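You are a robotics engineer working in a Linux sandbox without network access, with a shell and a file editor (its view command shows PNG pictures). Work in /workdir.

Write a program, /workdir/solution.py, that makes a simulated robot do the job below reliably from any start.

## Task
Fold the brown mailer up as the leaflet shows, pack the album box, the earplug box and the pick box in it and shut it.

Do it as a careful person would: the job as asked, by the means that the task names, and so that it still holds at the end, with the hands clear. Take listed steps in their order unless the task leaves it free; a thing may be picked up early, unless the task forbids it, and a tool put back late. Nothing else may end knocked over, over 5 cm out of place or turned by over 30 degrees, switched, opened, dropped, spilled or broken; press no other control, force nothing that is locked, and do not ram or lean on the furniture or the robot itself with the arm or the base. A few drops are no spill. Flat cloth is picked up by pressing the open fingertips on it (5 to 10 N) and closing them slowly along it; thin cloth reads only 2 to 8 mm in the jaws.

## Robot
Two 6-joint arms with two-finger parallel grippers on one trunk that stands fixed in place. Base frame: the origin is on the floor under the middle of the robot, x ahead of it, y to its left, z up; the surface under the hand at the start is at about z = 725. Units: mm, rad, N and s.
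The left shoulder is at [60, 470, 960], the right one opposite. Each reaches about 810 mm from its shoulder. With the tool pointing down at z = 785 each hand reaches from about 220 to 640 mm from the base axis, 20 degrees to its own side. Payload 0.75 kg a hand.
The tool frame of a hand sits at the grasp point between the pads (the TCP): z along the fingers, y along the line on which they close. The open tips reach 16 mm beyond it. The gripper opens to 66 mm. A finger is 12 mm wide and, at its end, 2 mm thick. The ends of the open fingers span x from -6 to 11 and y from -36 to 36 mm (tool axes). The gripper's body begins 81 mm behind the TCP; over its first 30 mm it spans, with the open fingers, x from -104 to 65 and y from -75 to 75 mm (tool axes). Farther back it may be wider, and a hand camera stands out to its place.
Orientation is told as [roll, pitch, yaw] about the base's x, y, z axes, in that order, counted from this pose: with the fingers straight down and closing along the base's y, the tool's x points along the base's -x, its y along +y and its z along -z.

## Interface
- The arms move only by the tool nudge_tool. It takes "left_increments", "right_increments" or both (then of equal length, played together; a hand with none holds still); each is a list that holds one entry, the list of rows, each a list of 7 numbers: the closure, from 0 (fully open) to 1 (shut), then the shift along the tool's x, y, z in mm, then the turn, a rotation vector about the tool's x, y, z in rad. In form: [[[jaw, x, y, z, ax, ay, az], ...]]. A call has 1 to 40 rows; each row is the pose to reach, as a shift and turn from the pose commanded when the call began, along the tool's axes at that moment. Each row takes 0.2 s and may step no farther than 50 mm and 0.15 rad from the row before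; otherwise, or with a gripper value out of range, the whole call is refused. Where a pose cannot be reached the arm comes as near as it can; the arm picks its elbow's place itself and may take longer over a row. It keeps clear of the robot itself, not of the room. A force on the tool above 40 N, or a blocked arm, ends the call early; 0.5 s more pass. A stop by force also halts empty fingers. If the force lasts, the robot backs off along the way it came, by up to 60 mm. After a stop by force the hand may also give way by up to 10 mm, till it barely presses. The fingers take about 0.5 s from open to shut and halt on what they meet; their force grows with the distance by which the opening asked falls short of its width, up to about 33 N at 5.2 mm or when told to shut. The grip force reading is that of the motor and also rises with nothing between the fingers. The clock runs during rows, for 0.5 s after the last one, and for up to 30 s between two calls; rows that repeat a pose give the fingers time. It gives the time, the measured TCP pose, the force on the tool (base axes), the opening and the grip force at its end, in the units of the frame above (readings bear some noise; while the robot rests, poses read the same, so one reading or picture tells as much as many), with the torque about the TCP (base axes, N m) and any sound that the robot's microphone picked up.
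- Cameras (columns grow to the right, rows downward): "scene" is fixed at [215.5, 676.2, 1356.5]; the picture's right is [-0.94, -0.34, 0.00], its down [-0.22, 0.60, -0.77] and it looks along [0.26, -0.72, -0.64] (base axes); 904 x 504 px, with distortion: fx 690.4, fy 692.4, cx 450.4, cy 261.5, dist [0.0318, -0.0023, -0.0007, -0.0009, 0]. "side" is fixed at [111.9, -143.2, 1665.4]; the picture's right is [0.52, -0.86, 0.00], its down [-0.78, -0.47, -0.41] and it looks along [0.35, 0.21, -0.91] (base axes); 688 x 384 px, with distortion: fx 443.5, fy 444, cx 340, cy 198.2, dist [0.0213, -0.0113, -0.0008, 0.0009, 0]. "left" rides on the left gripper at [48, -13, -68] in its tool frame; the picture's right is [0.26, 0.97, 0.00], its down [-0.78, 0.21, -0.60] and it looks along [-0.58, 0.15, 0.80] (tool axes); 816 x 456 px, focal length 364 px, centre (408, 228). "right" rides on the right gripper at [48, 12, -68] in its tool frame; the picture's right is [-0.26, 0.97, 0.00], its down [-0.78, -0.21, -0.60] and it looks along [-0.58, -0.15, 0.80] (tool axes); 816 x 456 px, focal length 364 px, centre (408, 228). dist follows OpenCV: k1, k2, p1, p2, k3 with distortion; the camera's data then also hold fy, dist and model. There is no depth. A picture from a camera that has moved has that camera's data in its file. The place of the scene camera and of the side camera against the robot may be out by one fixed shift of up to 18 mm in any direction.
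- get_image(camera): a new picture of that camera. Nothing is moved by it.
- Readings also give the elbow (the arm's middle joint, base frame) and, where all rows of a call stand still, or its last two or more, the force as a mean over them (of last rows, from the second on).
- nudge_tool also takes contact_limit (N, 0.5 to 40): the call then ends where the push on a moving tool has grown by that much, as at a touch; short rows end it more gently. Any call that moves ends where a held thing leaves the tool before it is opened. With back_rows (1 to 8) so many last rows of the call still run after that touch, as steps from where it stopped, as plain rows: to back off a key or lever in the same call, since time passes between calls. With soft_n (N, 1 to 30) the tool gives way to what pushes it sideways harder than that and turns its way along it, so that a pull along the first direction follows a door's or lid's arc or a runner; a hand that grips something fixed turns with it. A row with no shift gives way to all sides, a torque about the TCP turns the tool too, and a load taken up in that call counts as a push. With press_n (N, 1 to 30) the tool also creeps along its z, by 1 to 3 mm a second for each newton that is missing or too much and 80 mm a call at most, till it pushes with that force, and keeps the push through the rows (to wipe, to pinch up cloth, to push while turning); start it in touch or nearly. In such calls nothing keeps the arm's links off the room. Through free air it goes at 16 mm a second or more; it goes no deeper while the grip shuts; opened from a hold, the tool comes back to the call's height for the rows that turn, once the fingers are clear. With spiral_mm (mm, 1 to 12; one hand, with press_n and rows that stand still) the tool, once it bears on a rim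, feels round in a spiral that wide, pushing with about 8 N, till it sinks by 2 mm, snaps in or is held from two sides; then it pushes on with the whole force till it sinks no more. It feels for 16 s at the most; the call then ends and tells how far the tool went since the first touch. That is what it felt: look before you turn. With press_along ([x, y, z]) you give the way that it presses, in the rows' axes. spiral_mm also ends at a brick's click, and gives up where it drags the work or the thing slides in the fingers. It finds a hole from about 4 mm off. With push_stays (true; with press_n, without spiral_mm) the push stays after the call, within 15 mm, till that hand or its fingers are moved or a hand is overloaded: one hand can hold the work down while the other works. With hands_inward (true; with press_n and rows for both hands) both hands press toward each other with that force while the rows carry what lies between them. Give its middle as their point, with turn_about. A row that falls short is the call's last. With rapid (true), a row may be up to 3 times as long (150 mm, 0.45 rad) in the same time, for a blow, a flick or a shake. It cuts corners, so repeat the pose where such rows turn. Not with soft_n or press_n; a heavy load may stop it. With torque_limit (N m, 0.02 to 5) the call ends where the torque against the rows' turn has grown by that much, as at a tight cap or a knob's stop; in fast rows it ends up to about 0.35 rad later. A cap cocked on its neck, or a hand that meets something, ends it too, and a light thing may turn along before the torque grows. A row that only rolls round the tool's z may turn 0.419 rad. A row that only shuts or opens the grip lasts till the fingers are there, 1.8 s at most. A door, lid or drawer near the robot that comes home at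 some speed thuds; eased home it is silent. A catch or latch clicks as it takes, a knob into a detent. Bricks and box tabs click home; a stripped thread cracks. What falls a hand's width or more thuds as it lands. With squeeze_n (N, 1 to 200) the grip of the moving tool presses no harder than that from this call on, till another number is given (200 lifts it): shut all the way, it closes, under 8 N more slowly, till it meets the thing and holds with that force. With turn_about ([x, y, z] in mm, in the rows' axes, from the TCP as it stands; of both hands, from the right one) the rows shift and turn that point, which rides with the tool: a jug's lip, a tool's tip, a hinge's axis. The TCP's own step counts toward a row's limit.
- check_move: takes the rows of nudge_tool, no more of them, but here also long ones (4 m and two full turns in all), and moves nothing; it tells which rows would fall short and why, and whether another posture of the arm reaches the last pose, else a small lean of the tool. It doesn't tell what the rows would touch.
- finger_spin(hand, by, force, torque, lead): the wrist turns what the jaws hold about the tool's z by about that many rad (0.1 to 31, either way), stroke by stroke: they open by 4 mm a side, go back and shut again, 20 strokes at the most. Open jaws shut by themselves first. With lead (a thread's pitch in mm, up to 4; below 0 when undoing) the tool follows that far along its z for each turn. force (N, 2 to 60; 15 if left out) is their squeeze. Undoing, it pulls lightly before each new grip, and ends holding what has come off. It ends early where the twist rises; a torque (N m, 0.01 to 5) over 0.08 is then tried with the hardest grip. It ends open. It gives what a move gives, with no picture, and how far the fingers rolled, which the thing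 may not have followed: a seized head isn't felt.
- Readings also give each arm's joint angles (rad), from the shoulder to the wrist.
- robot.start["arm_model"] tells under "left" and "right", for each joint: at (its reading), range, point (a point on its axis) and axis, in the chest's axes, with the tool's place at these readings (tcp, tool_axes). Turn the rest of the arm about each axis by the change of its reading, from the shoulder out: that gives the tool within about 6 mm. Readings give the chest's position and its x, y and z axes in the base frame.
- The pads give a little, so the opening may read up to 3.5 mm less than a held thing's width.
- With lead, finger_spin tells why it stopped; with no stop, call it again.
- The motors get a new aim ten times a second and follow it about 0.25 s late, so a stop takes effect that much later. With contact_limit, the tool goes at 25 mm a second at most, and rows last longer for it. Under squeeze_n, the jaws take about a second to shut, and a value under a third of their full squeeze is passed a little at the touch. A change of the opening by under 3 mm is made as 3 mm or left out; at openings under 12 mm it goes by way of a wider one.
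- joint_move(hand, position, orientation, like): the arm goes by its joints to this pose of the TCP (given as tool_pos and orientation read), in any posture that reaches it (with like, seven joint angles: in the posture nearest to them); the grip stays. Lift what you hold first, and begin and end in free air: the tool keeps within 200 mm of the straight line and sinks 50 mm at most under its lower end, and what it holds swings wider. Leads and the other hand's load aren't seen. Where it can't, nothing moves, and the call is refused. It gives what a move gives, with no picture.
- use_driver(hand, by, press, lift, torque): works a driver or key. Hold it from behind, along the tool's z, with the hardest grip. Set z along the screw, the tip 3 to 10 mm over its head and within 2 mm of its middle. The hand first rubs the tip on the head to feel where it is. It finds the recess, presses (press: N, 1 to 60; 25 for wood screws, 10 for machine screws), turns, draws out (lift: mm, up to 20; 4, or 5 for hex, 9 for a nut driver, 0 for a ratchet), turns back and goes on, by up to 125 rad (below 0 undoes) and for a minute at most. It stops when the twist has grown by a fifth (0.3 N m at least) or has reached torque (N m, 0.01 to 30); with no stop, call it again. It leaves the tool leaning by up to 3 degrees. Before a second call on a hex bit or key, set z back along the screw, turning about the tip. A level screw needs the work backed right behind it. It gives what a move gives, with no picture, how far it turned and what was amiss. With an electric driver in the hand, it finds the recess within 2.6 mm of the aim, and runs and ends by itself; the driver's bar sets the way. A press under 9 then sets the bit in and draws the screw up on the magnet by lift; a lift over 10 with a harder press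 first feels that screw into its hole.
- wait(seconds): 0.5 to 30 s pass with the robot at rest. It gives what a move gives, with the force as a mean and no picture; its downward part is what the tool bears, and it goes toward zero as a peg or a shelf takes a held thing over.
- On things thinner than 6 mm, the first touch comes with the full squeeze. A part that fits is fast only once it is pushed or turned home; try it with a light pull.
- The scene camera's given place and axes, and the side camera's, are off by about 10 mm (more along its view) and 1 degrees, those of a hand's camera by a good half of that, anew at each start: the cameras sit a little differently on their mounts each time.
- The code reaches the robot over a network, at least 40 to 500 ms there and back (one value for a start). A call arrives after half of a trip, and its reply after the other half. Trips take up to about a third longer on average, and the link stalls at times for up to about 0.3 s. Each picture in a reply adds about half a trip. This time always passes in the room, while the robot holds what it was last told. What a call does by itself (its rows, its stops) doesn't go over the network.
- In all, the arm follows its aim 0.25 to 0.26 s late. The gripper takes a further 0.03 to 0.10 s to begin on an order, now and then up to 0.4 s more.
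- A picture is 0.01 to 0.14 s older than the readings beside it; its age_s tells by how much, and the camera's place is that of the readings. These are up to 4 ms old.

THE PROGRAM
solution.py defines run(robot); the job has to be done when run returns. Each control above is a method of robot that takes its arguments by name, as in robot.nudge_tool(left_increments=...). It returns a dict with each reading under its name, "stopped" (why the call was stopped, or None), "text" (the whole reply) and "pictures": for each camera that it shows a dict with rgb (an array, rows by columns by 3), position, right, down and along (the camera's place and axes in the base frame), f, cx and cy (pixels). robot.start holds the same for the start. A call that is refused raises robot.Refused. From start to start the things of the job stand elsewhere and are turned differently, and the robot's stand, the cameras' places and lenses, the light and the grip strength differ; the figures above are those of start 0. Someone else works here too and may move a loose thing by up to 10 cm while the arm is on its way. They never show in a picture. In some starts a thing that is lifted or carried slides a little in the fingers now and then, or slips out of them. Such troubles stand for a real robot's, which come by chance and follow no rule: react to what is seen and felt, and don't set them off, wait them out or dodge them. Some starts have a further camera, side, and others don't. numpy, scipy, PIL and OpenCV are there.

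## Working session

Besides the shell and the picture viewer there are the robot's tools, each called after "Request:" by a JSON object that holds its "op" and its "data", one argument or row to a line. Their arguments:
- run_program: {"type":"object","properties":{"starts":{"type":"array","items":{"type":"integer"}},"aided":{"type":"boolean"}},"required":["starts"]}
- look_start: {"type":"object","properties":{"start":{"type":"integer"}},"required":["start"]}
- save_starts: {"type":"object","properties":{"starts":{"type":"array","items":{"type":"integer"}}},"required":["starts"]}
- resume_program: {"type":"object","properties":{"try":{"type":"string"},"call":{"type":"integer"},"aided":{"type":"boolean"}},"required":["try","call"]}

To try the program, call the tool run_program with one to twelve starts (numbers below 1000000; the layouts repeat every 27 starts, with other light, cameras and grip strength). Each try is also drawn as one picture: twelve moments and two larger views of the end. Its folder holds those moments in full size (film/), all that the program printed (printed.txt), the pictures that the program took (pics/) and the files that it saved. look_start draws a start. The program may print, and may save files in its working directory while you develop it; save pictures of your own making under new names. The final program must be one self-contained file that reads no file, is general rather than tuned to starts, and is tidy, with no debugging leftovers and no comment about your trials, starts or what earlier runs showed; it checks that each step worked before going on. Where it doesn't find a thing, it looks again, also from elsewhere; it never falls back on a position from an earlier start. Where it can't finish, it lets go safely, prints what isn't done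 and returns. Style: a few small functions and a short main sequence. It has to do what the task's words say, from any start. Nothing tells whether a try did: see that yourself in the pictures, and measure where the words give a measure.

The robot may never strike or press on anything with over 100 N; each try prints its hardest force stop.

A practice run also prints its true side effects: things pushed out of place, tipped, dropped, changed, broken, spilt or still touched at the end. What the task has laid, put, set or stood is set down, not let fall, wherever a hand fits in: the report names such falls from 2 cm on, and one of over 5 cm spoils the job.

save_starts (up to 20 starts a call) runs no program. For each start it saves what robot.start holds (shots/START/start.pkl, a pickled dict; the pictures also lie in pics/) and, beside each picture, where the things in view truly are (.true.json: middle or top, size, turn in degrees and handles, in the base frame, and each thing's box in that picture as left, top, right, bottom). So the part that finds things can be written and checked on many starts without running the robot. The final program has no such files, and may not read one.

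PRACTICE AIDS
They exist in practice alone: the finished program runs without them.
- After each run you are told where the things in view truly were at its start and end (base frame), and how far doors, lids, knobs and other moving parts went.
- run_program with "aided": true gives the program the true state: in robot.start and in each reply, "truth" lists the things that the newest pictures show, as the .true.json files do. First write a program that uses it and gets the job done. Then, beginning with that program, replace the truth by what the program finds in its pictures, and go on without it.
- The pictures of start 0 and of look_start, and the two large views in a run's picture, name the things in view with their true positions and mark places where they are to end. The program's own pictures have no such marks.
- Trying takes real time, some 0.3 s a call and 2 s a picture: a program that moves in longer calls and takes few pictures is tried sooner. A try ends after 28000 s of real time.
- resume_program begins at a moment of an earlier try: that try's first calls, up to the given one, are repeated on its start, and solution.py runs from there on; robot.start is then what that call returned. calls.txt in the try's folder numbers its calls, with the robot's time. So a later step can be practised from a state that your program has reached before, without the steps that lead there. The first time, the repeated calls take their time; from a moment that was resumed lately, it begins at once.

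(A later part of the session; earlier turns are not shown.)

```bash
cd /workdir && ls && wc -l src/*.py && cat src/ops.py
```

```text
S.pkl
S1.pkl
an1.py
an2.py
build.py
d1.py
d2.py
design.py
dev.py
dry.py
fit0.py
fit1.py
fit2.py
hist.py
mont.py
path_clear.py
pics
rect.py
rect2.py
runs
shape.py
shots
show.py
solution.py
src
start0
summ.py
   32 src/common.py
  109 src/devlog.py
   46 src/exp1.py
   22 src/exp10.py
   21 src/exp11.py
   23 src/exp12.py
   16 src/exp13.py
   32 src/exp14.py
   17 src/exp15.py
   30 src/exp16.py
   15 src/exp2.py
   34 src/exp3.py
   42 src/exp4.py
   33 src/exp5.py
   26 src/exp6.py
   16 src/exp7.py
   22 src/exp8.py
   19 src/exp9.py
   97 src/kin.py
   33 src/model.py
  147 src/motion.py
  291 src/ops.py
  141 src/vision.py
 1264 total


FLAT = CARD + 0.2


def way(body, arm, point, axes, width, finger=0, push=(0, 0, 0)):
    """A waypoint in the mailer's frame, told as for the left hand: v counts toward the arm's own side, finger 1 is the one at +v."""
    flip = np.array([1, arm.side, 1])
    yaw, lean, toward = axes
    return at(body.mailer, flip * point, tool(yaw * arm.side, lean, toward * arm.side), width, finger * arm.side, flip * push)


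def slack(step, by=(0, 0, 0)):
    return step._replace(p=step.p + by, push=np.zeros(3))


def press(body, arm, spot, axes, width, push, over=60):
    """Sets the fingertips on the card and keeps them pushing."""
    body.move({arm: [way(body, arm, (*spot, z), axes, width) for z in (over, 8)]}, 200, free=True)
    body.move({arm: [way(body, arm, (*spot, FLAT), axes, width, push=f) for f in ((0, 0, 0), push)]}, 50)


def let_go(body, arm, height=40):
    body.move({arm: [slack(arm.goal), slack(arm.goal, (0, 0, height))]}, 150, rest=False)


def face(angles, panel, point, force=0.0):
    """A point on a panel's outer face, and the push that folds the panel from there."""
    place, inside = folded(angles, panel, [(*point, 0), (*point, 1)])
    return place, force * (inside - place)


def prise(body, arm, u, rim, radius, top):
    """Pushes a fingertip against a flap's rim at v = rim and swings the flap up by it."""
    axes, width = (0, 25, 90), 40

    def on_rim(angle, force, down=0):
        c, s = np.cos(np.radians(angle)), np.sin(np.radians(angle))
        return way(body, arm, (u, rim - radius + radius * c + s, CARD / 2 + radius * s - c), axes, width, 1, (0, -force * c, -force * s - down))
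    body.move({arm: [way(body, arm, (u, rim + 7, z), axes, width, 1) for z in (60, 6)]}, 200, free=True)
    body.move({arm: [way(body, arm, (u, rim + 6, 0), axes, width, 1, (0, 0, f)) for f in (0, -3)] + [on_rim(0, 0, 3), on_rim(0, 10, 3)]}, 30, rest=False)
    body.move({arm: [on_rim(a, 10 - a / 15) for a in (4, 8, 12, 20, 30, 40, top)]}, 22, rest=False)
    report(body, "prised", [arm])
    body.move({arm: [slack(arm.goal), slack(arm.goal, rz(body.mailer[3]) @ (0, 25 * arm.side, 8))]}, 120, rest=False)


def under_wall(body, arm, wall, angle):
    """The waypoint with the lower finger under the end of the front or back wall."""
    front = wall == "front"
    place, push = face({wall: angle}, wall, (-104 if front else 104, np.interp(angle, (0, 30, 60), (77, 73, 68))), np.interp(angle, (0, 15, 40), (0, 3.3, 2.6)))
    axes = (np.clip(angle - 20, 0, 75), np.interp(angle, (0, 90, 130), (53, 55, 42)), 90) if front else (0, np.interp(angle, (0, 30), (53, 60)), 90)
    return way(body, arm, place + (0, 0, 1.5 * (angle < 5)), axes, 60, 1, push + (0, np.interp(angle, (0, 20, 60), (-4, -2, 0)), 0))


def raise_wall(body, arm, wall, top):
    """Slides a finger under the prised ear and swings the wall up."""
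    u = -104 if wall == "front" else 104
    body.move({arm: [way(body, arm, (u, 142, z), (0, 53, 90), 60, 1) for z in (35, 4)]}, 150, free=True)
    body.move({arm: [way(body, arm, (u, 110, 2), (0, 53, 90), 60, 1), way(body, arm, (u, 90, 1.5), (0, 53, 90), 60, 1, (0, -1, -1)), under_wall(body, arm, wall, 0)]}, 45, rest=False)
    report(body, "under", [arm])
    for part in np.array_split(np.linspace(0, top, 16)[1:], 3):
        body.move({arm: [under_wall(body, arm, wall, a) for a in part]}, 50, rest=False)
        report(body, f"{wall} {part[-1]:.0f}", [arm])


def behind_lid(body, arm, angle, v=52, force=0.7):
    place, push = face({"back": angle}, "tuck", (232, v), force)
    return way(body, arm, place, (-np.clip(angle, 0, 95), 60, 90), 40, 1, push)


def drag(body, goal):
    """Slides the mailer to another pose under the hands that bear on it."""
    start, paths = body.mailer, {}
    for arm in body.arms:
        own = rz(start[3]).T @ (arm.goal.p - start[:3])
        poses = np.linspace(start, goal, 6)
        along = np.gradient([placed(pose, own) for pose in poses], axis=0)
        paths[arm] = [Step(placed(pose, own), rz(pose[3] - start[3]) @ arm.goal.R, arm.goal.width, 3.5 * d / max(np.linalg.norm(d), 1) - (0, 0, 6))
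                      for pose, d in zip(poses, along)]
    body.move(paths, 60, rest=False)
    body.mailer = goal
    report(body, "dragged", body.arms)
    body.settle(body.arms, within=3)
    report(body, "settled", body.arms)
    body.move({arm: [arm.goal._replace(push=np.array([0, 0, -8.0]))] for arm in body.arms})


def hold_side(body, arm, force=14):
    press(body, arm, (0, 144), (-90, 38, 90), 50, (0, 0, -force))


def on_front(body, arm, z, width, push=0):
    return way(body, arm, (-50.5, 36 + 0.6 * (z - 50), z), (-90, 33, 90), width, 0, (0, 0, -push))


def grip_front(body, arm):
    """Takes the front wall between the fingers and bears down on it."""
    body.move({arm: [on_front(body, arm, z, 50) for z in (105, 50)]}, 200, free=True)
    body.move({arm: [on_front(body, arm, 50, 0)]}, 60, hold=2)
    body.move({arm: [on_front(body, arm, 50, 0, 12)]})


def leave_front(body, arm):
    body.move({arm: [on_front(body, arm, 50, 0)]})
    body.move({arm: [on_front(body, arm, 50, 30), on_front(body, arm, 50, 31), on_front(body, arm, 110, 30)]}, 150)


def on_ear(body, arm, wall, angle, force=0.0):
    ear = (wall + " ear", 1)
    if wall == "front":
        place, push = face({wall: 90, ear: angle}, ear, (-80, 114), force)
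        return way(body, arm, place - (np.interp(angle, (0, 60, 135), (6, 5, 0)), 0, 0), (5, 56, 98), 0, 0, push)
    place, push = face({wall: 86 + 5.5 * force * np.cos(np.radians(angle)), ear: angle}, ear, (73, 114), force)
    return way(body, arm, place + (np.interp(angle, (0, 60, 135), (4, 3, 0)), 0, 0), (-60, 60, np.interp(angle, (0, 90), (95, 110))), 0, 0, push)


def fold_ear(body, arm, wall, dwell=12):
    top = 136 if wall == "front" else 142
    start = on_ear(body, arm, wall, -58)
    body.move({arm: [slack(start, (0, 100 * arm.side, 50)), slack(start, (0, 45 * arm.side, 10)), start]}, 200, free=True)
    for part in np.array_split(np.linspace(-40, top, 14), 1):
        body.move({arm: [on_ear(body, arm, wall, a, 2) for a in part]}, 50, hold=dwell * (part[-1] == top), rest=False)
    report(body, f"{wall} ear", [arm])
    body.move({arm: [on_ear(body, arm, wall, a) for a in (120, 95, 70)] + [slack(on_ear(body, arm, wall, 70), (0, 55 * arm.side, 20))]}, 120)
    report(body, "free")


def side_angles(outer, rolled):
    top = min(0.75 * rolled, 90)
    return {("outer", 1): outer, ("top", 1): top, ("inner", 1): rolled - top}


def under_side(body, arm, angle, force=0.0):
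    place, push = face(side_angles(angle, min(angle, 12) * force), ("inner", 1), (-15, 208), force)
    return way(body, arm, place, (0, 53, 90), 56, 1, push)


def raise_side(body, arm, holder):
    """The holder lifts the mailer so that a finger gets under the side wall's end; that finger swings the wall up."""
    held, turn = holder.goal, rz(body.mailer[3]) @ rx(np.radians(6) * arm.side) @ rz(-body.mailer[3])
    body.move({holder: [slack(held), slack(held, (0, 0, 16))._replace(R=turn @ held.R)],
               arm: [way(body, arm, (-15, 250, z), (0, 53, 90), 56, 1) for z in (50, 5)]}, 150)
    body.move({arm: [way(body, arm, (-15, 208, 4), (0, 53, 90), 56, 1)]}, 100)
    body.move({holder: [slack(held), held], arm: [under_side(body, arm, a) for a in (6, 10)]}, 60, rest=False)
    for part in np.array_split(np.linspace(20, 88, 8), 2):
        body.move({arm: [under_side(body, arm, a, 1) for a in part]}, 100, rest=False)
    body.move({arm: [under_side(body, arm, a) for a in (70, 45)] + [slack(under_side(body, arm, 45), (0, 55 * arm.side, 0))]}, 200)
    report(body, "side")


def leaning(out, back):
    """The axes of a hand that closes along v and leans to its own side and toward the robot by these angles."""
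    R = rx(-np.radians(out)) @ ry(-np.radians(back))
    lean, toward = np.degrees(np.arccos(R[2, 2])), np.degrees(np.arctan2(R[1, 2], R[0, 2]))
    rest = tool(0, lean, toward) @ DOWN
    return np.degrees(rotvec(rest.T @ R)[2]), lean, toward


def rolling(body, arm, outer, rolled, force=2.0):
    """One finger on the inner wall; the hand twists so that the other one ends outside of the outer wall."""
    spot = np.interp(rolled, (30, 110), (0, 10)), np.interp(rolled, (10, 70, 110, 160), (208, 200, 200, 204))
    place, push = face(side_angles(outer, rolled), ("inner", 1), spot, force)
    out = np.interp(rolled, (0, 12, 45, 90, 135, 180), (56, 48, 30, 18, 10, 2))
    width = np.clip((90 - place[1]) / np.cos(np.radians(out)), 0, 64) + np.interp(rolled, (60, 90, 150), (64, 6, 0))
    yaw, lean, toward = leaning(out, np.interp(rolled, (0, 45, 80, 110), (0, 5, 14, 20)))
    return way(body, arm, place, (yaw - np.interp(rolled, (0, 12, 50), (90, 120, 180)), lean, toward), min(width, 64), 1, push)


def astride(body, arm, z, width, v=80, push=0):
    return way(body, arm, (10, v, z), (-180, 20, 180), width, 0, (0, 0, -push))


def roll_side(body, arm):
    start = rolling(body, arm, 34, 0, 0)
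    body.move({arm: [slack(start, (0, 45 * arm.side, -5)), start]}, 200)
    body.move({arm: [rolling(body, arm, *x) for x in [(50, 3), (70, 10), (90, 12)]]}, 90, rest=False)
    report(body, "rolled 12", [arm])
    body.move({arm: [rolling(body, arm, 90, a) for a in (30, 45, 60, 75, 90)]}, 90, rest=False)
    report(body, "rolled 90", [arm])
    body.move({arm: [rolling(body, arm, 90, a) for a in (105, 120, 135, 150)] + [astride(body, arm, 15, 38, 66)]}, 60, rest=False)
    report(body, "rolled 150", [arm])
    body.move({arm: [astride(body, arm, 15, 24, 73), astride(body, arm, 15, 9), astride(body, arm, 15, 0)]}, 25, hold=3, squeeze_n=9)
    say(body, "squeezed", arm)
    checkpoint(body, "squeezed " + arm.hand)
    body.move({arm: [astride(body, arm, 12, 0, push=12)]}, 20, hold=1); say(body, "seated", arm)
    body.move({arm: [astride(body, arm, 7, 0, push=22)]}, 20, hold=2); say(body, "again", arm)
    body.move({arm: [astride(body, arm, 10, 0)]}, 100)
    body.move({arm: [astride(body, arm, 10, 30)]}, 100, squeeze_n=200)
    body.move({arm: [slack(arm.goal, rz(body.mailer[3]) @ (-26, 0, 74)), slack(arm.goal, rz(body.mailer[3]) @ (-34, 50 * arm.side, 100))]}, 200); say(body, "off", arm)


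def push_lid(body, arm, start, top):
    first = behind_lid(body, arm, start, 52, 0)
    body.move({arm: [slack(first, (-40, 130 * arm.side, -20)), slack(first, (0, 60 * arm.side, 0)), first]}, 200)
    body.move({arm: [behind_lid(body, arm, a) for a in np.linspace(start, top, 5)]}, 100); report(body, "lid pushed", [arm])
    last = behind_lid(body, arm, 84, 52, 0)
    body.move({arm: [last, slack(last, (0, 70 * arm.side, 0))]}, 150); report(body, "lid free")


# back wall, lid, v of the fingertips on the lid, tool axes, push
BACK_PATH = [(58, 0, 62, (0, 60, 54), 0), (75, 0, 62, (0, 60, 50), 1), (100, 0, 50, (0, 55, 42), 2), (120, 0, 30, (0, 45, 35), 2),
             (135, 0, 20, (0, 35, 30), 3), (144, 0, 20, (0, 30, 30), 4.5), (152, -13, 20, (0, 28, 30), 7)]


def on_back(body, arm, back, lid, v, axes, force):
    place, push = face({"back": back, "lid": lid}, "lid", (131, v), force)
    return way(body, arm, place, axes, 0, 0, push)


def fold_back(body, arm):
    out = rz(body.mailer[3]) @ (0, arm.side, 0)
    first = behind_lid(body, arm, 19, 52, 0)
    body.move({arm: [slack(first, 120 * out + (-60, 0, 50)), slack(first, 50 * out), first]}, 200, free=True)
    body.move({arm: [behind_lid(body, arm, a) for a in np.linspace(20, 142, 9)]}, 130, hold=10, rest=False); report(body, "tuck", [arm])
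    back = [behind_lid(body, arm, a, force=0) for a in np.linspace(142, 78, 6)]
    body.move({arm: back + [slack(back[-1], 95 * out)]}, 200); report(body, "free")
    path = [on_back(body, arm, *x) for x in BACK_PATH]
    body.move({arm: [slack(path[0], 100 * out + (0, 0, 25)), slack(path[0], 40 * out), path[0]]}, 200); report(body, "behind", [arm])
    body.move({arm: path[1:4]}, 80, rest=False); report(body, "120", [arm])
    body.move({arm: path[4:6]}, 60, rest=False); report(body, "144", [arm])
    body.move({arm: path[6:]}, 50, hold=15, rest=False); report(body, "152", [arm])
    back = [slack(step) for step in path[:0:-1]]
    body.move({arm: back + [slack(back[-1], 100 * out + (0, 0, 25))]}, 150); report(body, "free")


def stand_back(body, arm):
    """Pushes the back wall upright again."""
    out = rz(body.mailer[3]) @ (0, arm.side, 0)
    path = [on_back(body, arm, back, 4, 62, (0, 60, toward), force) for back, toward, force in ((64, 54, 0), (80, 50, 0.5), (93, 46, 1))]
    aside = [slack(path[0], 185 * out + (-45, 0, 25)), slack(path[0], 120 * out + (0, 0, 25))]
    body.move({arm: aside + [slack(path[0], 40 * out), path[0]]}, 200)
    body.move({arm: path[1:]}, 80, hold=10, rest=False); report(body, "stood", [arm])
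    body.move({arm: [slack(path[1]), slack(path[0], 30 * out), *aside[::-1]]}, 150); report(body, "free")


def joints(arm, step):
    return ik(arm.hand, step.p - TIP * step.R[:, 2], step.R)


def travel(body, goals, speed=250):
    """Takes hands through free air to these waypoints, by their joints."""
    paths = {}
    for arm, goal in goals.items():
        poses = [fk(arm.hand, q) for q in np.linspace(joints(arm, arm.goal), joints(arm, goal), 13)[1:]]
        paths[arm] = [Step(p + TIP * R[:, 2], R, goal.width) for p, R in poses]
    body.move(paths, speed, free=True)


def ease(arm, step):
    """How far (roughly in degrees) a pose is from the arm's limits and from a straight wrist."""
    q = joints(arm, step)
    spare = UPPER_ARM @ UPPER_ARM
    reach = np.sqrt(spare) + FOREARM - np.linalg.norm(step.p - (TIP + HAND) * step.R[:, 2] - shoulder(arm.hand))
    return min(reach, np.degrees(min(q[4] - 0.1, *(q - JOINT_RANGE[:, 0]), *(JOINT_RANGE[:, 1] - q))))


BOXES = {"earplug": (80, 48, 16), "pick": (70, 45, 16), "album": (95, 50, 16)}
GRIP_HEIGHT = 5.0


def grasp_for(arm, pose, leans):
    """The easiest waypoint with the open fingers astride of a box, and the hand's lean along the box."""
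    options = [(at(pose + [0, 0, 0, turn], (0, 0, GRIP_HEIGHT), tool(0, lean, 180), 66), lean) for lean in leans for turn in (0, np.pi)]
    return max(options, key=lambda o: min(ease(arm, o[0]), ease(arm, slack(o[0], (0, 0, 100))), 25))


def take(body, arm, name, pose):
    grasp, lean = grasp_for(arm, pose, (0, 20) if name == "album" else (25,))
    travel(body, {arm: slack(grasp, (0, 0, 110))})
    body.move({arm: [slack(grasp, (0, 0, 25)), grasp]}, 150, free=True)
    body.move({arm: [grasp._replace(width=0.0)]}, 200, hold=3, squeeze_n=15); say(body, "took", arm)
    body.move({arm: [slack(arm.goal, (0, 0, 125))]}, 150)
    return lean


def put_in(body, arm, name, lean, level):
    """Sets the held box down in the tray, on so many others."""
    height = CARD + 16 * level + GRIP_HEIGHT
    if name == "album":
        R = ry(np.radians(-19)) @ tool(-90 * arm.side, lean, 90 * arm.side)
        spot, along = np.array([5, 0, height + 8.5]), -ry(np.radians(-19))[:, 2]
    else:
        R, spot, along = tool(0, lean, 180), np.array([3, 0, height]), np.array([0, 0, -1])
    path = [at(body.mailer, spot - d * along, R, 0) for d in (125 - spot[2], 20, 0)]
    travel(body, {arm: slack(path[0], (-20, 100 * arm.side, 10))})
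    body.move({arm: path[:1]}, 150, free=True)
    body.move({arm: path[1:2]}, 100); report(body, "in", [arm])
    body.move({arm: path[2:]}, 40); report(body, "down", [arm])
    width = BOXES[name][1] + 10
    body.move({arm: [path[2]._replace(width=width)]}, hold=2)
    body.move({arm: [step._replace(width=width) for step in path[::-1]] + [slack(path[0], (-20, 100 * arm.side, 10))._replace(width=width)]}, 120); report(body, "out", [arm])
```

```bash
cd /workdir && cat src/motion.py src/common.py src/devlog.py src/model.py
```

```text
TIP = 16.0
SAG = np.array([0, 2.25, 2.6, 15, 20, 0]) / 1000
FRICTION = np.array([4.5, 6.0, 10.5, 5.0, 5.0, 7.0]) / 1000
FRICTION_PER_LOAD = np.array([0, 0.85, 0, 0, 0, 0]) / 1000
STIFFNESS = np.array([55.0, 250.0, 220.0, 80.0, 80.0, 30.0])
Step = namedtuple("Step", "p R width push", defaults=[np.zeros(3)])


class Failed(Exception):
    pass


class Arm:
    """One arm. Poses are those of the point between the fingertips, where it really is."""

    def __init__(self, hand, reply):
        self.hand, self.side = hand, SIDE[hand]
        self.errors = np.zeros(14)
        self.lag = np.zeros((2, 6))
        self.read(reply)
        self.sent = fk(hand, self.q)
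        self.goal = Step(*self.pose(), self.width)

    def read(self, reply):
        h = self.hand
        self.q = joints_of(reply, h)
        self.width = reply[h + "_gripper_width"]
        self.force = np.array(reply[h + "_contact_force"])

    def pose(self):
        p, R = true_pose(self.hand, self.q, self.errors)
        return p + TIP * R[:, 2], R

    def joints_for(self, p, R):
        q = ik(self.hand, p - TIP * R[:, 2], R)
        return q - joint_error(self.hand, q, self.errors)

    def aim(self, q, way, push=np.zeros(3)):
        """The joint command that brings the soft joints to q, moving that way, with the fingertips pushing so (N)."""
        load = gravity_torque(self.hand, q)
        axes, points, p, R = chain(self.hand, q)
        strain = np.cross(axes, (p + TIP * R[:, 2] - points) / 1000) @ push / STIFFNESS
        learnt = self.lag.mean(0) + way * (self.lag[1] - self.lag[0]) / 2
        return q - SAG * load + way * (FRICTION + FRICTION_PER_LOAD * abs(load)) + learnt + strain

    def rows(self, poses):
        """Joint commands, with the jaw's opening, that follow these poses."""
        at, way = (self.joints_for(*self.goal[:2]), self.way) if self.goal.push.any() else (self.q.copy(), np.zeros(6))
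        out = []
        for p, R, width, push in poses:
            q = self.joints_for(p, R)
            moves = abs(q - at) > 0.0012
            way = np.where(moves, np.sign(q - at), way)
            at = np.where(moves, q, at)
            out.append((self.aim(q, way, push), width))
        self.way = way
        return out

    def learn(self):
        miss = self.joints_for(*self.goal[:2]) - self.q
        for j in np.flatnonzero(self.way):
            self.lag[int(self.way[j] > 0), j] += 0.3 * np.clip(miss[j], -0.006, 0.006)


def blend(a, b, t):
    return Step(a.p + t * (b.p - a.p), a.R @ rotmat(t * rotvec(a.R.T @ b.R)), a.width + t * (b.width - a.width), a.push + t * (b.push - a.push))


def timed(paths, speed):
    """Cuts paths with equally many waypoints into rows, played together, easing in and out."""
    spans = np.max([[max(np.linalg.norm(b[0] - a[0]), 330 * np.linalg.norm(rotvec(a[1].T @ b[1])), abs(b[2] - a[2]) / 2,
                         np.linalg.norm(b.push - a.push), 0.01)
                     for a, b in zip(path, path[1:])] for path in paths], axis=0)
    marks = np.r_[0, np.cumsum(spans)]
    step, done, stops = speed / 5, 0.0, []
    while done < marks[-1]:
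        left = marks[-1] - done
        done += min(step, max(0.6 * left, 2.0), max(1.5 * done, 0.5 * step))
        stops.append(min(done, marks[-1]))
    at = np.interp(stops, marks, np.arange(len(marks)))
    index = np.minimum(at.astype(int), len(spans) - 1)
    return [[blend(path[i], path[i + 1], a - i) for a, i in zip(at, index)] for path in paths]


class Body:
    """Both arms."""

    def __init__(self, robot):
        self.robot = robot
        self.left, self.right = self.arms = [Arm(hand, robot.start) for hand in SIDE]

    def take(self, reply):
        for arm in self.arms:
            arm.read(reply)
        self.reply = reply
        return reply

    def send(self, commands, **options):
        for first in range(0, len(next(iter(commands.values()))), 40):
            rows = {}
            for arm, command in commands.items():
                p0, R0 = arm.sent
                rows[arm.hand + "_increments"] = [[]]
                for q, width in command[first:first + 40]:
                    arm.sent = p, R = fk(arm.hand, q)
                    row = [np.clip(1 - width / 66, 0, 1), *(R0.T @ (p - p0)), *rotvec(R0.T @ R)]
                    rows[arm.hand + "_increments"][0].append([round(float(x), 5) for x in row])
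            reply = self.take(self.robot.nudge_tool(**rows, **options))
            if reply["stopped"] or "out of reach" in reply["text"]:
                raise Failed("a move ended early: " + str(reply["stopped"] or [t for t in reply["text"].split("\n") if "out of reach" in t]))

    def move(self, paths, speed=100, free=False, hold=0, rest=True, **options):
        """Moves each arm of paths through its waypoints (place, axes, opening)."""
        count = max(map(len, paths.values()))
        poses = timed([[arm.goal, *path, *path[-1:] * (count - len(path))] for arm, path in paths.items()], speed)
        commands = {}
        for arm, path in zip(paths, poses):
            commands[arm] = arm.rows(path + path[-1:] * (1 + hold))
            arm.goal = path[-1]
            if rest:
                commands[arm].append((arm.aim(arm.joints_for(*arm.goal[:2]), arm.way * 0.5, arm.goal.push), arm.goal.width))
        self.send(commands, **options)
        if free:
            for arm in paths:
                arm.learn()

    def settle(self, arms, rounds=3, within=1.5, gain=1.0):
        """Bears on till the fingertips have got to their goals, as seen from above."""
        extra = {arm: np.zeros(6) for arm in arms}
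        for _ in range(rounds):
            misses = {arm: (arm.goal.p - arm.pose()[0]) * [1, 1, not arm.goal.push[2]] for arm in arms}
            if max(map(np.linalg.norm, misses.values())) < within:
                break
            commands = {}
            for arm, miss in misses.items():
                want = arm.joints_for(*arm.goal[:2])
                extra[arm] += gain * np.clip(want - arm.joints_for(arm.goal.p - miss, arm.goal.R), -0.02, 0.02)
                commands[arm] = [(arm.aim(want, arm.way, arm.goal.push) + extra[arm], arm.goal.width)] * 2
            self.send(commands)

    def jump(self, arm, p, R):
        """Goes to a pose by the joints; from then on the commanded pose is known exactly."""
        arm.sent = fk(arm.hand, arm.aim(arm.joints_for(p, R), 0))
        arm.goal = Step(np.array(p, float), R, arm.goal.width)
        self.take(self.robot.joint_move(hand=arm.hand, position=arm.sent[0].tolist(), orientation=R2ori(arm.sent[1]).tolist()))


def tool(yaw=0.0, lean=0.0, toward=0.0):
    """Tool axes: turned by yaw about the vertical, then leant by lean so that the body moves toward that compass direction (degrees)."""
    yaw, lean, toward = np.radians([yaw, lean, toward])
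    return rotmat(lean * np.array([-np.sin(toward), np.cos(toward), 0])) @ rz(yaw) @ DOWN


def at(pose, point, axes, width, finger=0, push=(0, 0, 0)):
    """The waypoint that puts one fingertip (finger +1 or -1 along the tool's y; 0: the middle) on a point of the mailer's frame."""
    R = rz(pose[3]) @ axes
    return Step(placed(pose, point) - R @ [4, finger * width / 2, 0], R, float(width), rz(pose[3]) @ push)


SURVEY = [((-10, 125, 120), (-90, 0, 0)), ((-20, 130, 130), (-80, 25, 110)), ((-30, 110, 130), (-10, 0, 0)), ((0, 100, 130), (0, 25, 80)),
          ((50, 110, 130), (-120, 15, 20)), ((30, 160, 150), (-90, 12, -90))]


def survey(body, pose):
    views = []
    for arm in body.arms:
        s = arm.side
        park = arm.goal
        for k, ((u, v, z), (yaw, lean, toward)) in enumerate(SURVEY):
            body.move({arm: [at(pose, (u, v * s, z), tool(yaw * s, lean, toward * s), 66)]}, 150, free=True)
            view = look(body, arm.hand)
            view.edges = match_blank(view, pose, (40, 30, 20, 10, 5, 3, 3) if k == 0 else (20, 10, 5, 3, 3))
            views.append(view)
            pose, miss = calibrate(body.arms, views, pose)
            report(body, f"survey {len(view.edges[0])} {miss:.2f}", pose)
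        body.move({arm: [park]}, 180)
    return pose


import pickle, base64


class Logged:
    """Development only: keeps every call and its reply."""
    def __init__(self, robot):
        self.r = robot; self.start = robot.start; self.Refused = robot.Refused
        self.log = [("start", {}, self.slim(robot.start))]
        self.truth = {}
        self.see(robot.start)
    def see(self, r):
        for t in r.get("truth") or []:
            self.truth[t["name"].replace("brown mailer ", "").replace("brown ", "")] = dict(t, call=len(self.log) - 1)
    def slim(self, r):
        o = {k: v for k, v in r.items() if k != "pictures"}
        o["pictures"] = {c: {a: b for a, b in p.items() if a != "rgb"} for c, p in (r.get("pictures") or {}).items()}
        return o
    def __getattr__(self, name):
        def call(**k):
            try:
                r = getattr(self.r, name)(**k)
            except Exception as e:
                self.log.append((name, k, {"refused": str(e)})); raise
            self.log.append((name, k, self.slim(r))); self.see(r)
            return r
        return call
    def note(self, tag, **k):
        self.log[-1][2].setdefault("notes", []).append((tag, k))
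    def save(self):
        pickle.dump(self.log, open("log.pkl", "wb"))


def short(n):
    n = n.replace("left ", "L").replace("right ", "R").replace("front ear", "fe").replace("back ear", "be").replace("lid wing", "wing").replace("wall top", "top")
    return n.replace(" wall", "").replace(" flap", "").replace("outer", "out").replace("inner", "in").replace(" ", "")


def angles(robot):
    now = len(robot.log) - 1
    m = robot.truth.get("mailer")
    if not m: return ""
    return f"M{m['centre'][0]:.0f},{m['centre'][1]:.0f},{m['yaw'] + 90:.0f}" + (f" t{m['tilt']:.0f} " if m['tilt'] else " ") + " ".join(
        f"{short(n)}={t['now']:.0f}" for n, t in sorted(robot.truth.items()) if "now" in t and t["call"] == now and abs(t["now"]) > 1.4 and not (short(n)[1:] in ("fe", "be", "out") and abs(t["now"] - 89.6) < 0.7))


def true_mailer(robot):
    m = robot.truth["mailer"]
    return np.array([m["centre"][0], m["centre"][1], TABLE_Z, np.radians(m["yaw"] + 90)])


def checkpoint(body, name, **extra):
    extra.update(pose=body.mailer, offset=getattr(body, "offset", None))
    state = {a.hand: dict(vars(a), goal=tuple(a.goal)) for a in body.arms}
    body.robot.note("checkpoint", name=name, blob=base64.b64encode(pickle.dumps((state, extra))).decode())
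    print("CHECKPOINT", name, len(body.robot.log) - 1)


def restore(body, blob):
    state, extra = pickle.loads(base64.b64decode(blob))
    for a in body.arms:
        vars(a).update(state[a.hand]); a.goal = Step(*a.goal)
    body.mailer, body.offset = extra['pose'], extra.get('offset')
    return extra


def report(body, tag, arms=(), *_):
    o = f"{len(body.robot.log) - 1} {tag}:"
    pose = getattr(body, "mailer", None)
    for a in arms if pose is not None else []:
        p, Rr = a.pose(); e = rz(pose[3]).T @ (p - a.goal[0]); p = rz(pose[3]).T @ (p + Rr @ [4, 0, 0] - pose[:3])
        o += f" {a.hand[0]}({p[0]:.0f},{p[1]:.0f},{p[2]:.0f}) e({e[0]:.0f},{e[1]:.0f},{e[2]:.0f})"
    body.robot.note("report", tag_=tag, **{a.hand: a.pose() for a in body.arms})
    print(o, "|", angles(body.robot))


def run(robot):
    robot = Logged(robot)
    np.set_printoptions(precision=2, suppress=True, linewidth=200)
    try:
        main(robot)
    except Failed as e:
        print("FAILED", e)
    except Exception:
        import traceback; print(traceback.format_exc().replace('^', '').replace('~', '')[-600:])
    finally:
        robot.save()


def hinge(robot, name):
    return next((t["now"] for n, t in robot.truth.items() if "now" in t and short(n) == name), 0.0)


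def follow(body):
    """Development only: moves body.mailer as the true mailer has moved."""
    if "mailer" not in body.robot.truth or globals().get("DRY"): return
    new = true_mailer(body.robot)
    if body.offset is None: body.offset = body.mailer - new
    body.mailer = new + body.offset


def say(body, tag, arm):
    report(body, f"{tag} w{arm.width} " + "".join(t for t in body.reply["text"].split("\n") if t.startswith("heard")), [arm])


def true_box(body, name):
    t = body.robot.truth.get(name + " box") or {"centre": {"album": (275, 307), "earplug": (574, -264), "pick": (545, 206)}[name], "yaw": 80}
    return np.array([*t["centre"][:2], TABLE_Z, np.radians(t["yaw"])])


def mirrored(half):
    return np.vstack([half, np.array(half)[::-1] * [1, -1]])


# panel: parent, a point of the crease, the way that the panel lies from it, outline (u, v on the flat blank)
PANELS = {
    "base": (None, (0, 0), (1, 0), mirrored([(-49, 83), (49, 83)])),
    "front": ("base", (-49, 0), (-1, 0), mirrored([(-119.5, 10), (-119.5, 80), (-49, 80)])),
    "back": ("base", (49, 0), (1, 0), mirrored([(49, 80), (120, 80)])),
    "lid": ("back", (120, 0), (1, 0), mirrored([(120, 72), (214.4, 72)])),
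    "tuck": ("lid", (214.4, 0), (1, 0), mirrored([(214.4, 67.4), (257, 67.4), (265.3, 65.8), (272.6, 61.1), (277.5, 53.9), (279.2, 45.3)]))}
for _s in (1, -1):
    for _name, _parent, _v, _outline in [
            ("front ear", "front", 80, [(-117.5, 80), (-116.4, 99.5), (-102, 124.7), (-56, 124.7), (-52, 120.7), (-52, 80)]),
            ("back ear", "back", 80, [(52, 80), (52, 120.7), (56, 124.7), (102, 124.7), (116.4, 99.5), (117.5, 80)]),
            ("wing", "lid", 72, [(122, 72), (124.3, 82.8), (127.5, 92.9), (133, 103), (140.9, 113.6), (150.6, 123.8), (162.7, 133.8), (186, 133.8), (207.4, 72)]),
            ("outer", "base", 83, [(-50.5, 83), (-50.5, 154.4), (50.5, 154.4), (50.5, 83)]),
            ("top", ("outer", _s), 154.4, [(-46.5, 154.4), (-46.5, 161), (46.5, 161), (46.5, 154.4)]),
            ("inner", ("top", _s), 161, [(-46.5, 161), (-43.4, 229.9), (43.4, 229.9), (46.5, 161)])]:
        PANELS[_name, _s] = (_parent, (0, _v * _s), (0, _s), (np.array(_outline) * [1, _s])[::_s])


def folded(angles, panel, points):
    """Where points of the flat blank's panel (u, v, height over the table) get to when the creases have these angles (degrees)."""
    points = np.asarray(points, float)
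    while panel != "base":
        parent, crease, way, _ = PANELS[panel]
        pivot = np.array([*crease, CARD / 2])
        points = (points - pivot) @ rotmat(np.radians(angles.get(panel, 0)) * np.array([way[1], -way[0], 0])).T + pivot
        panel = parent
    return points
```

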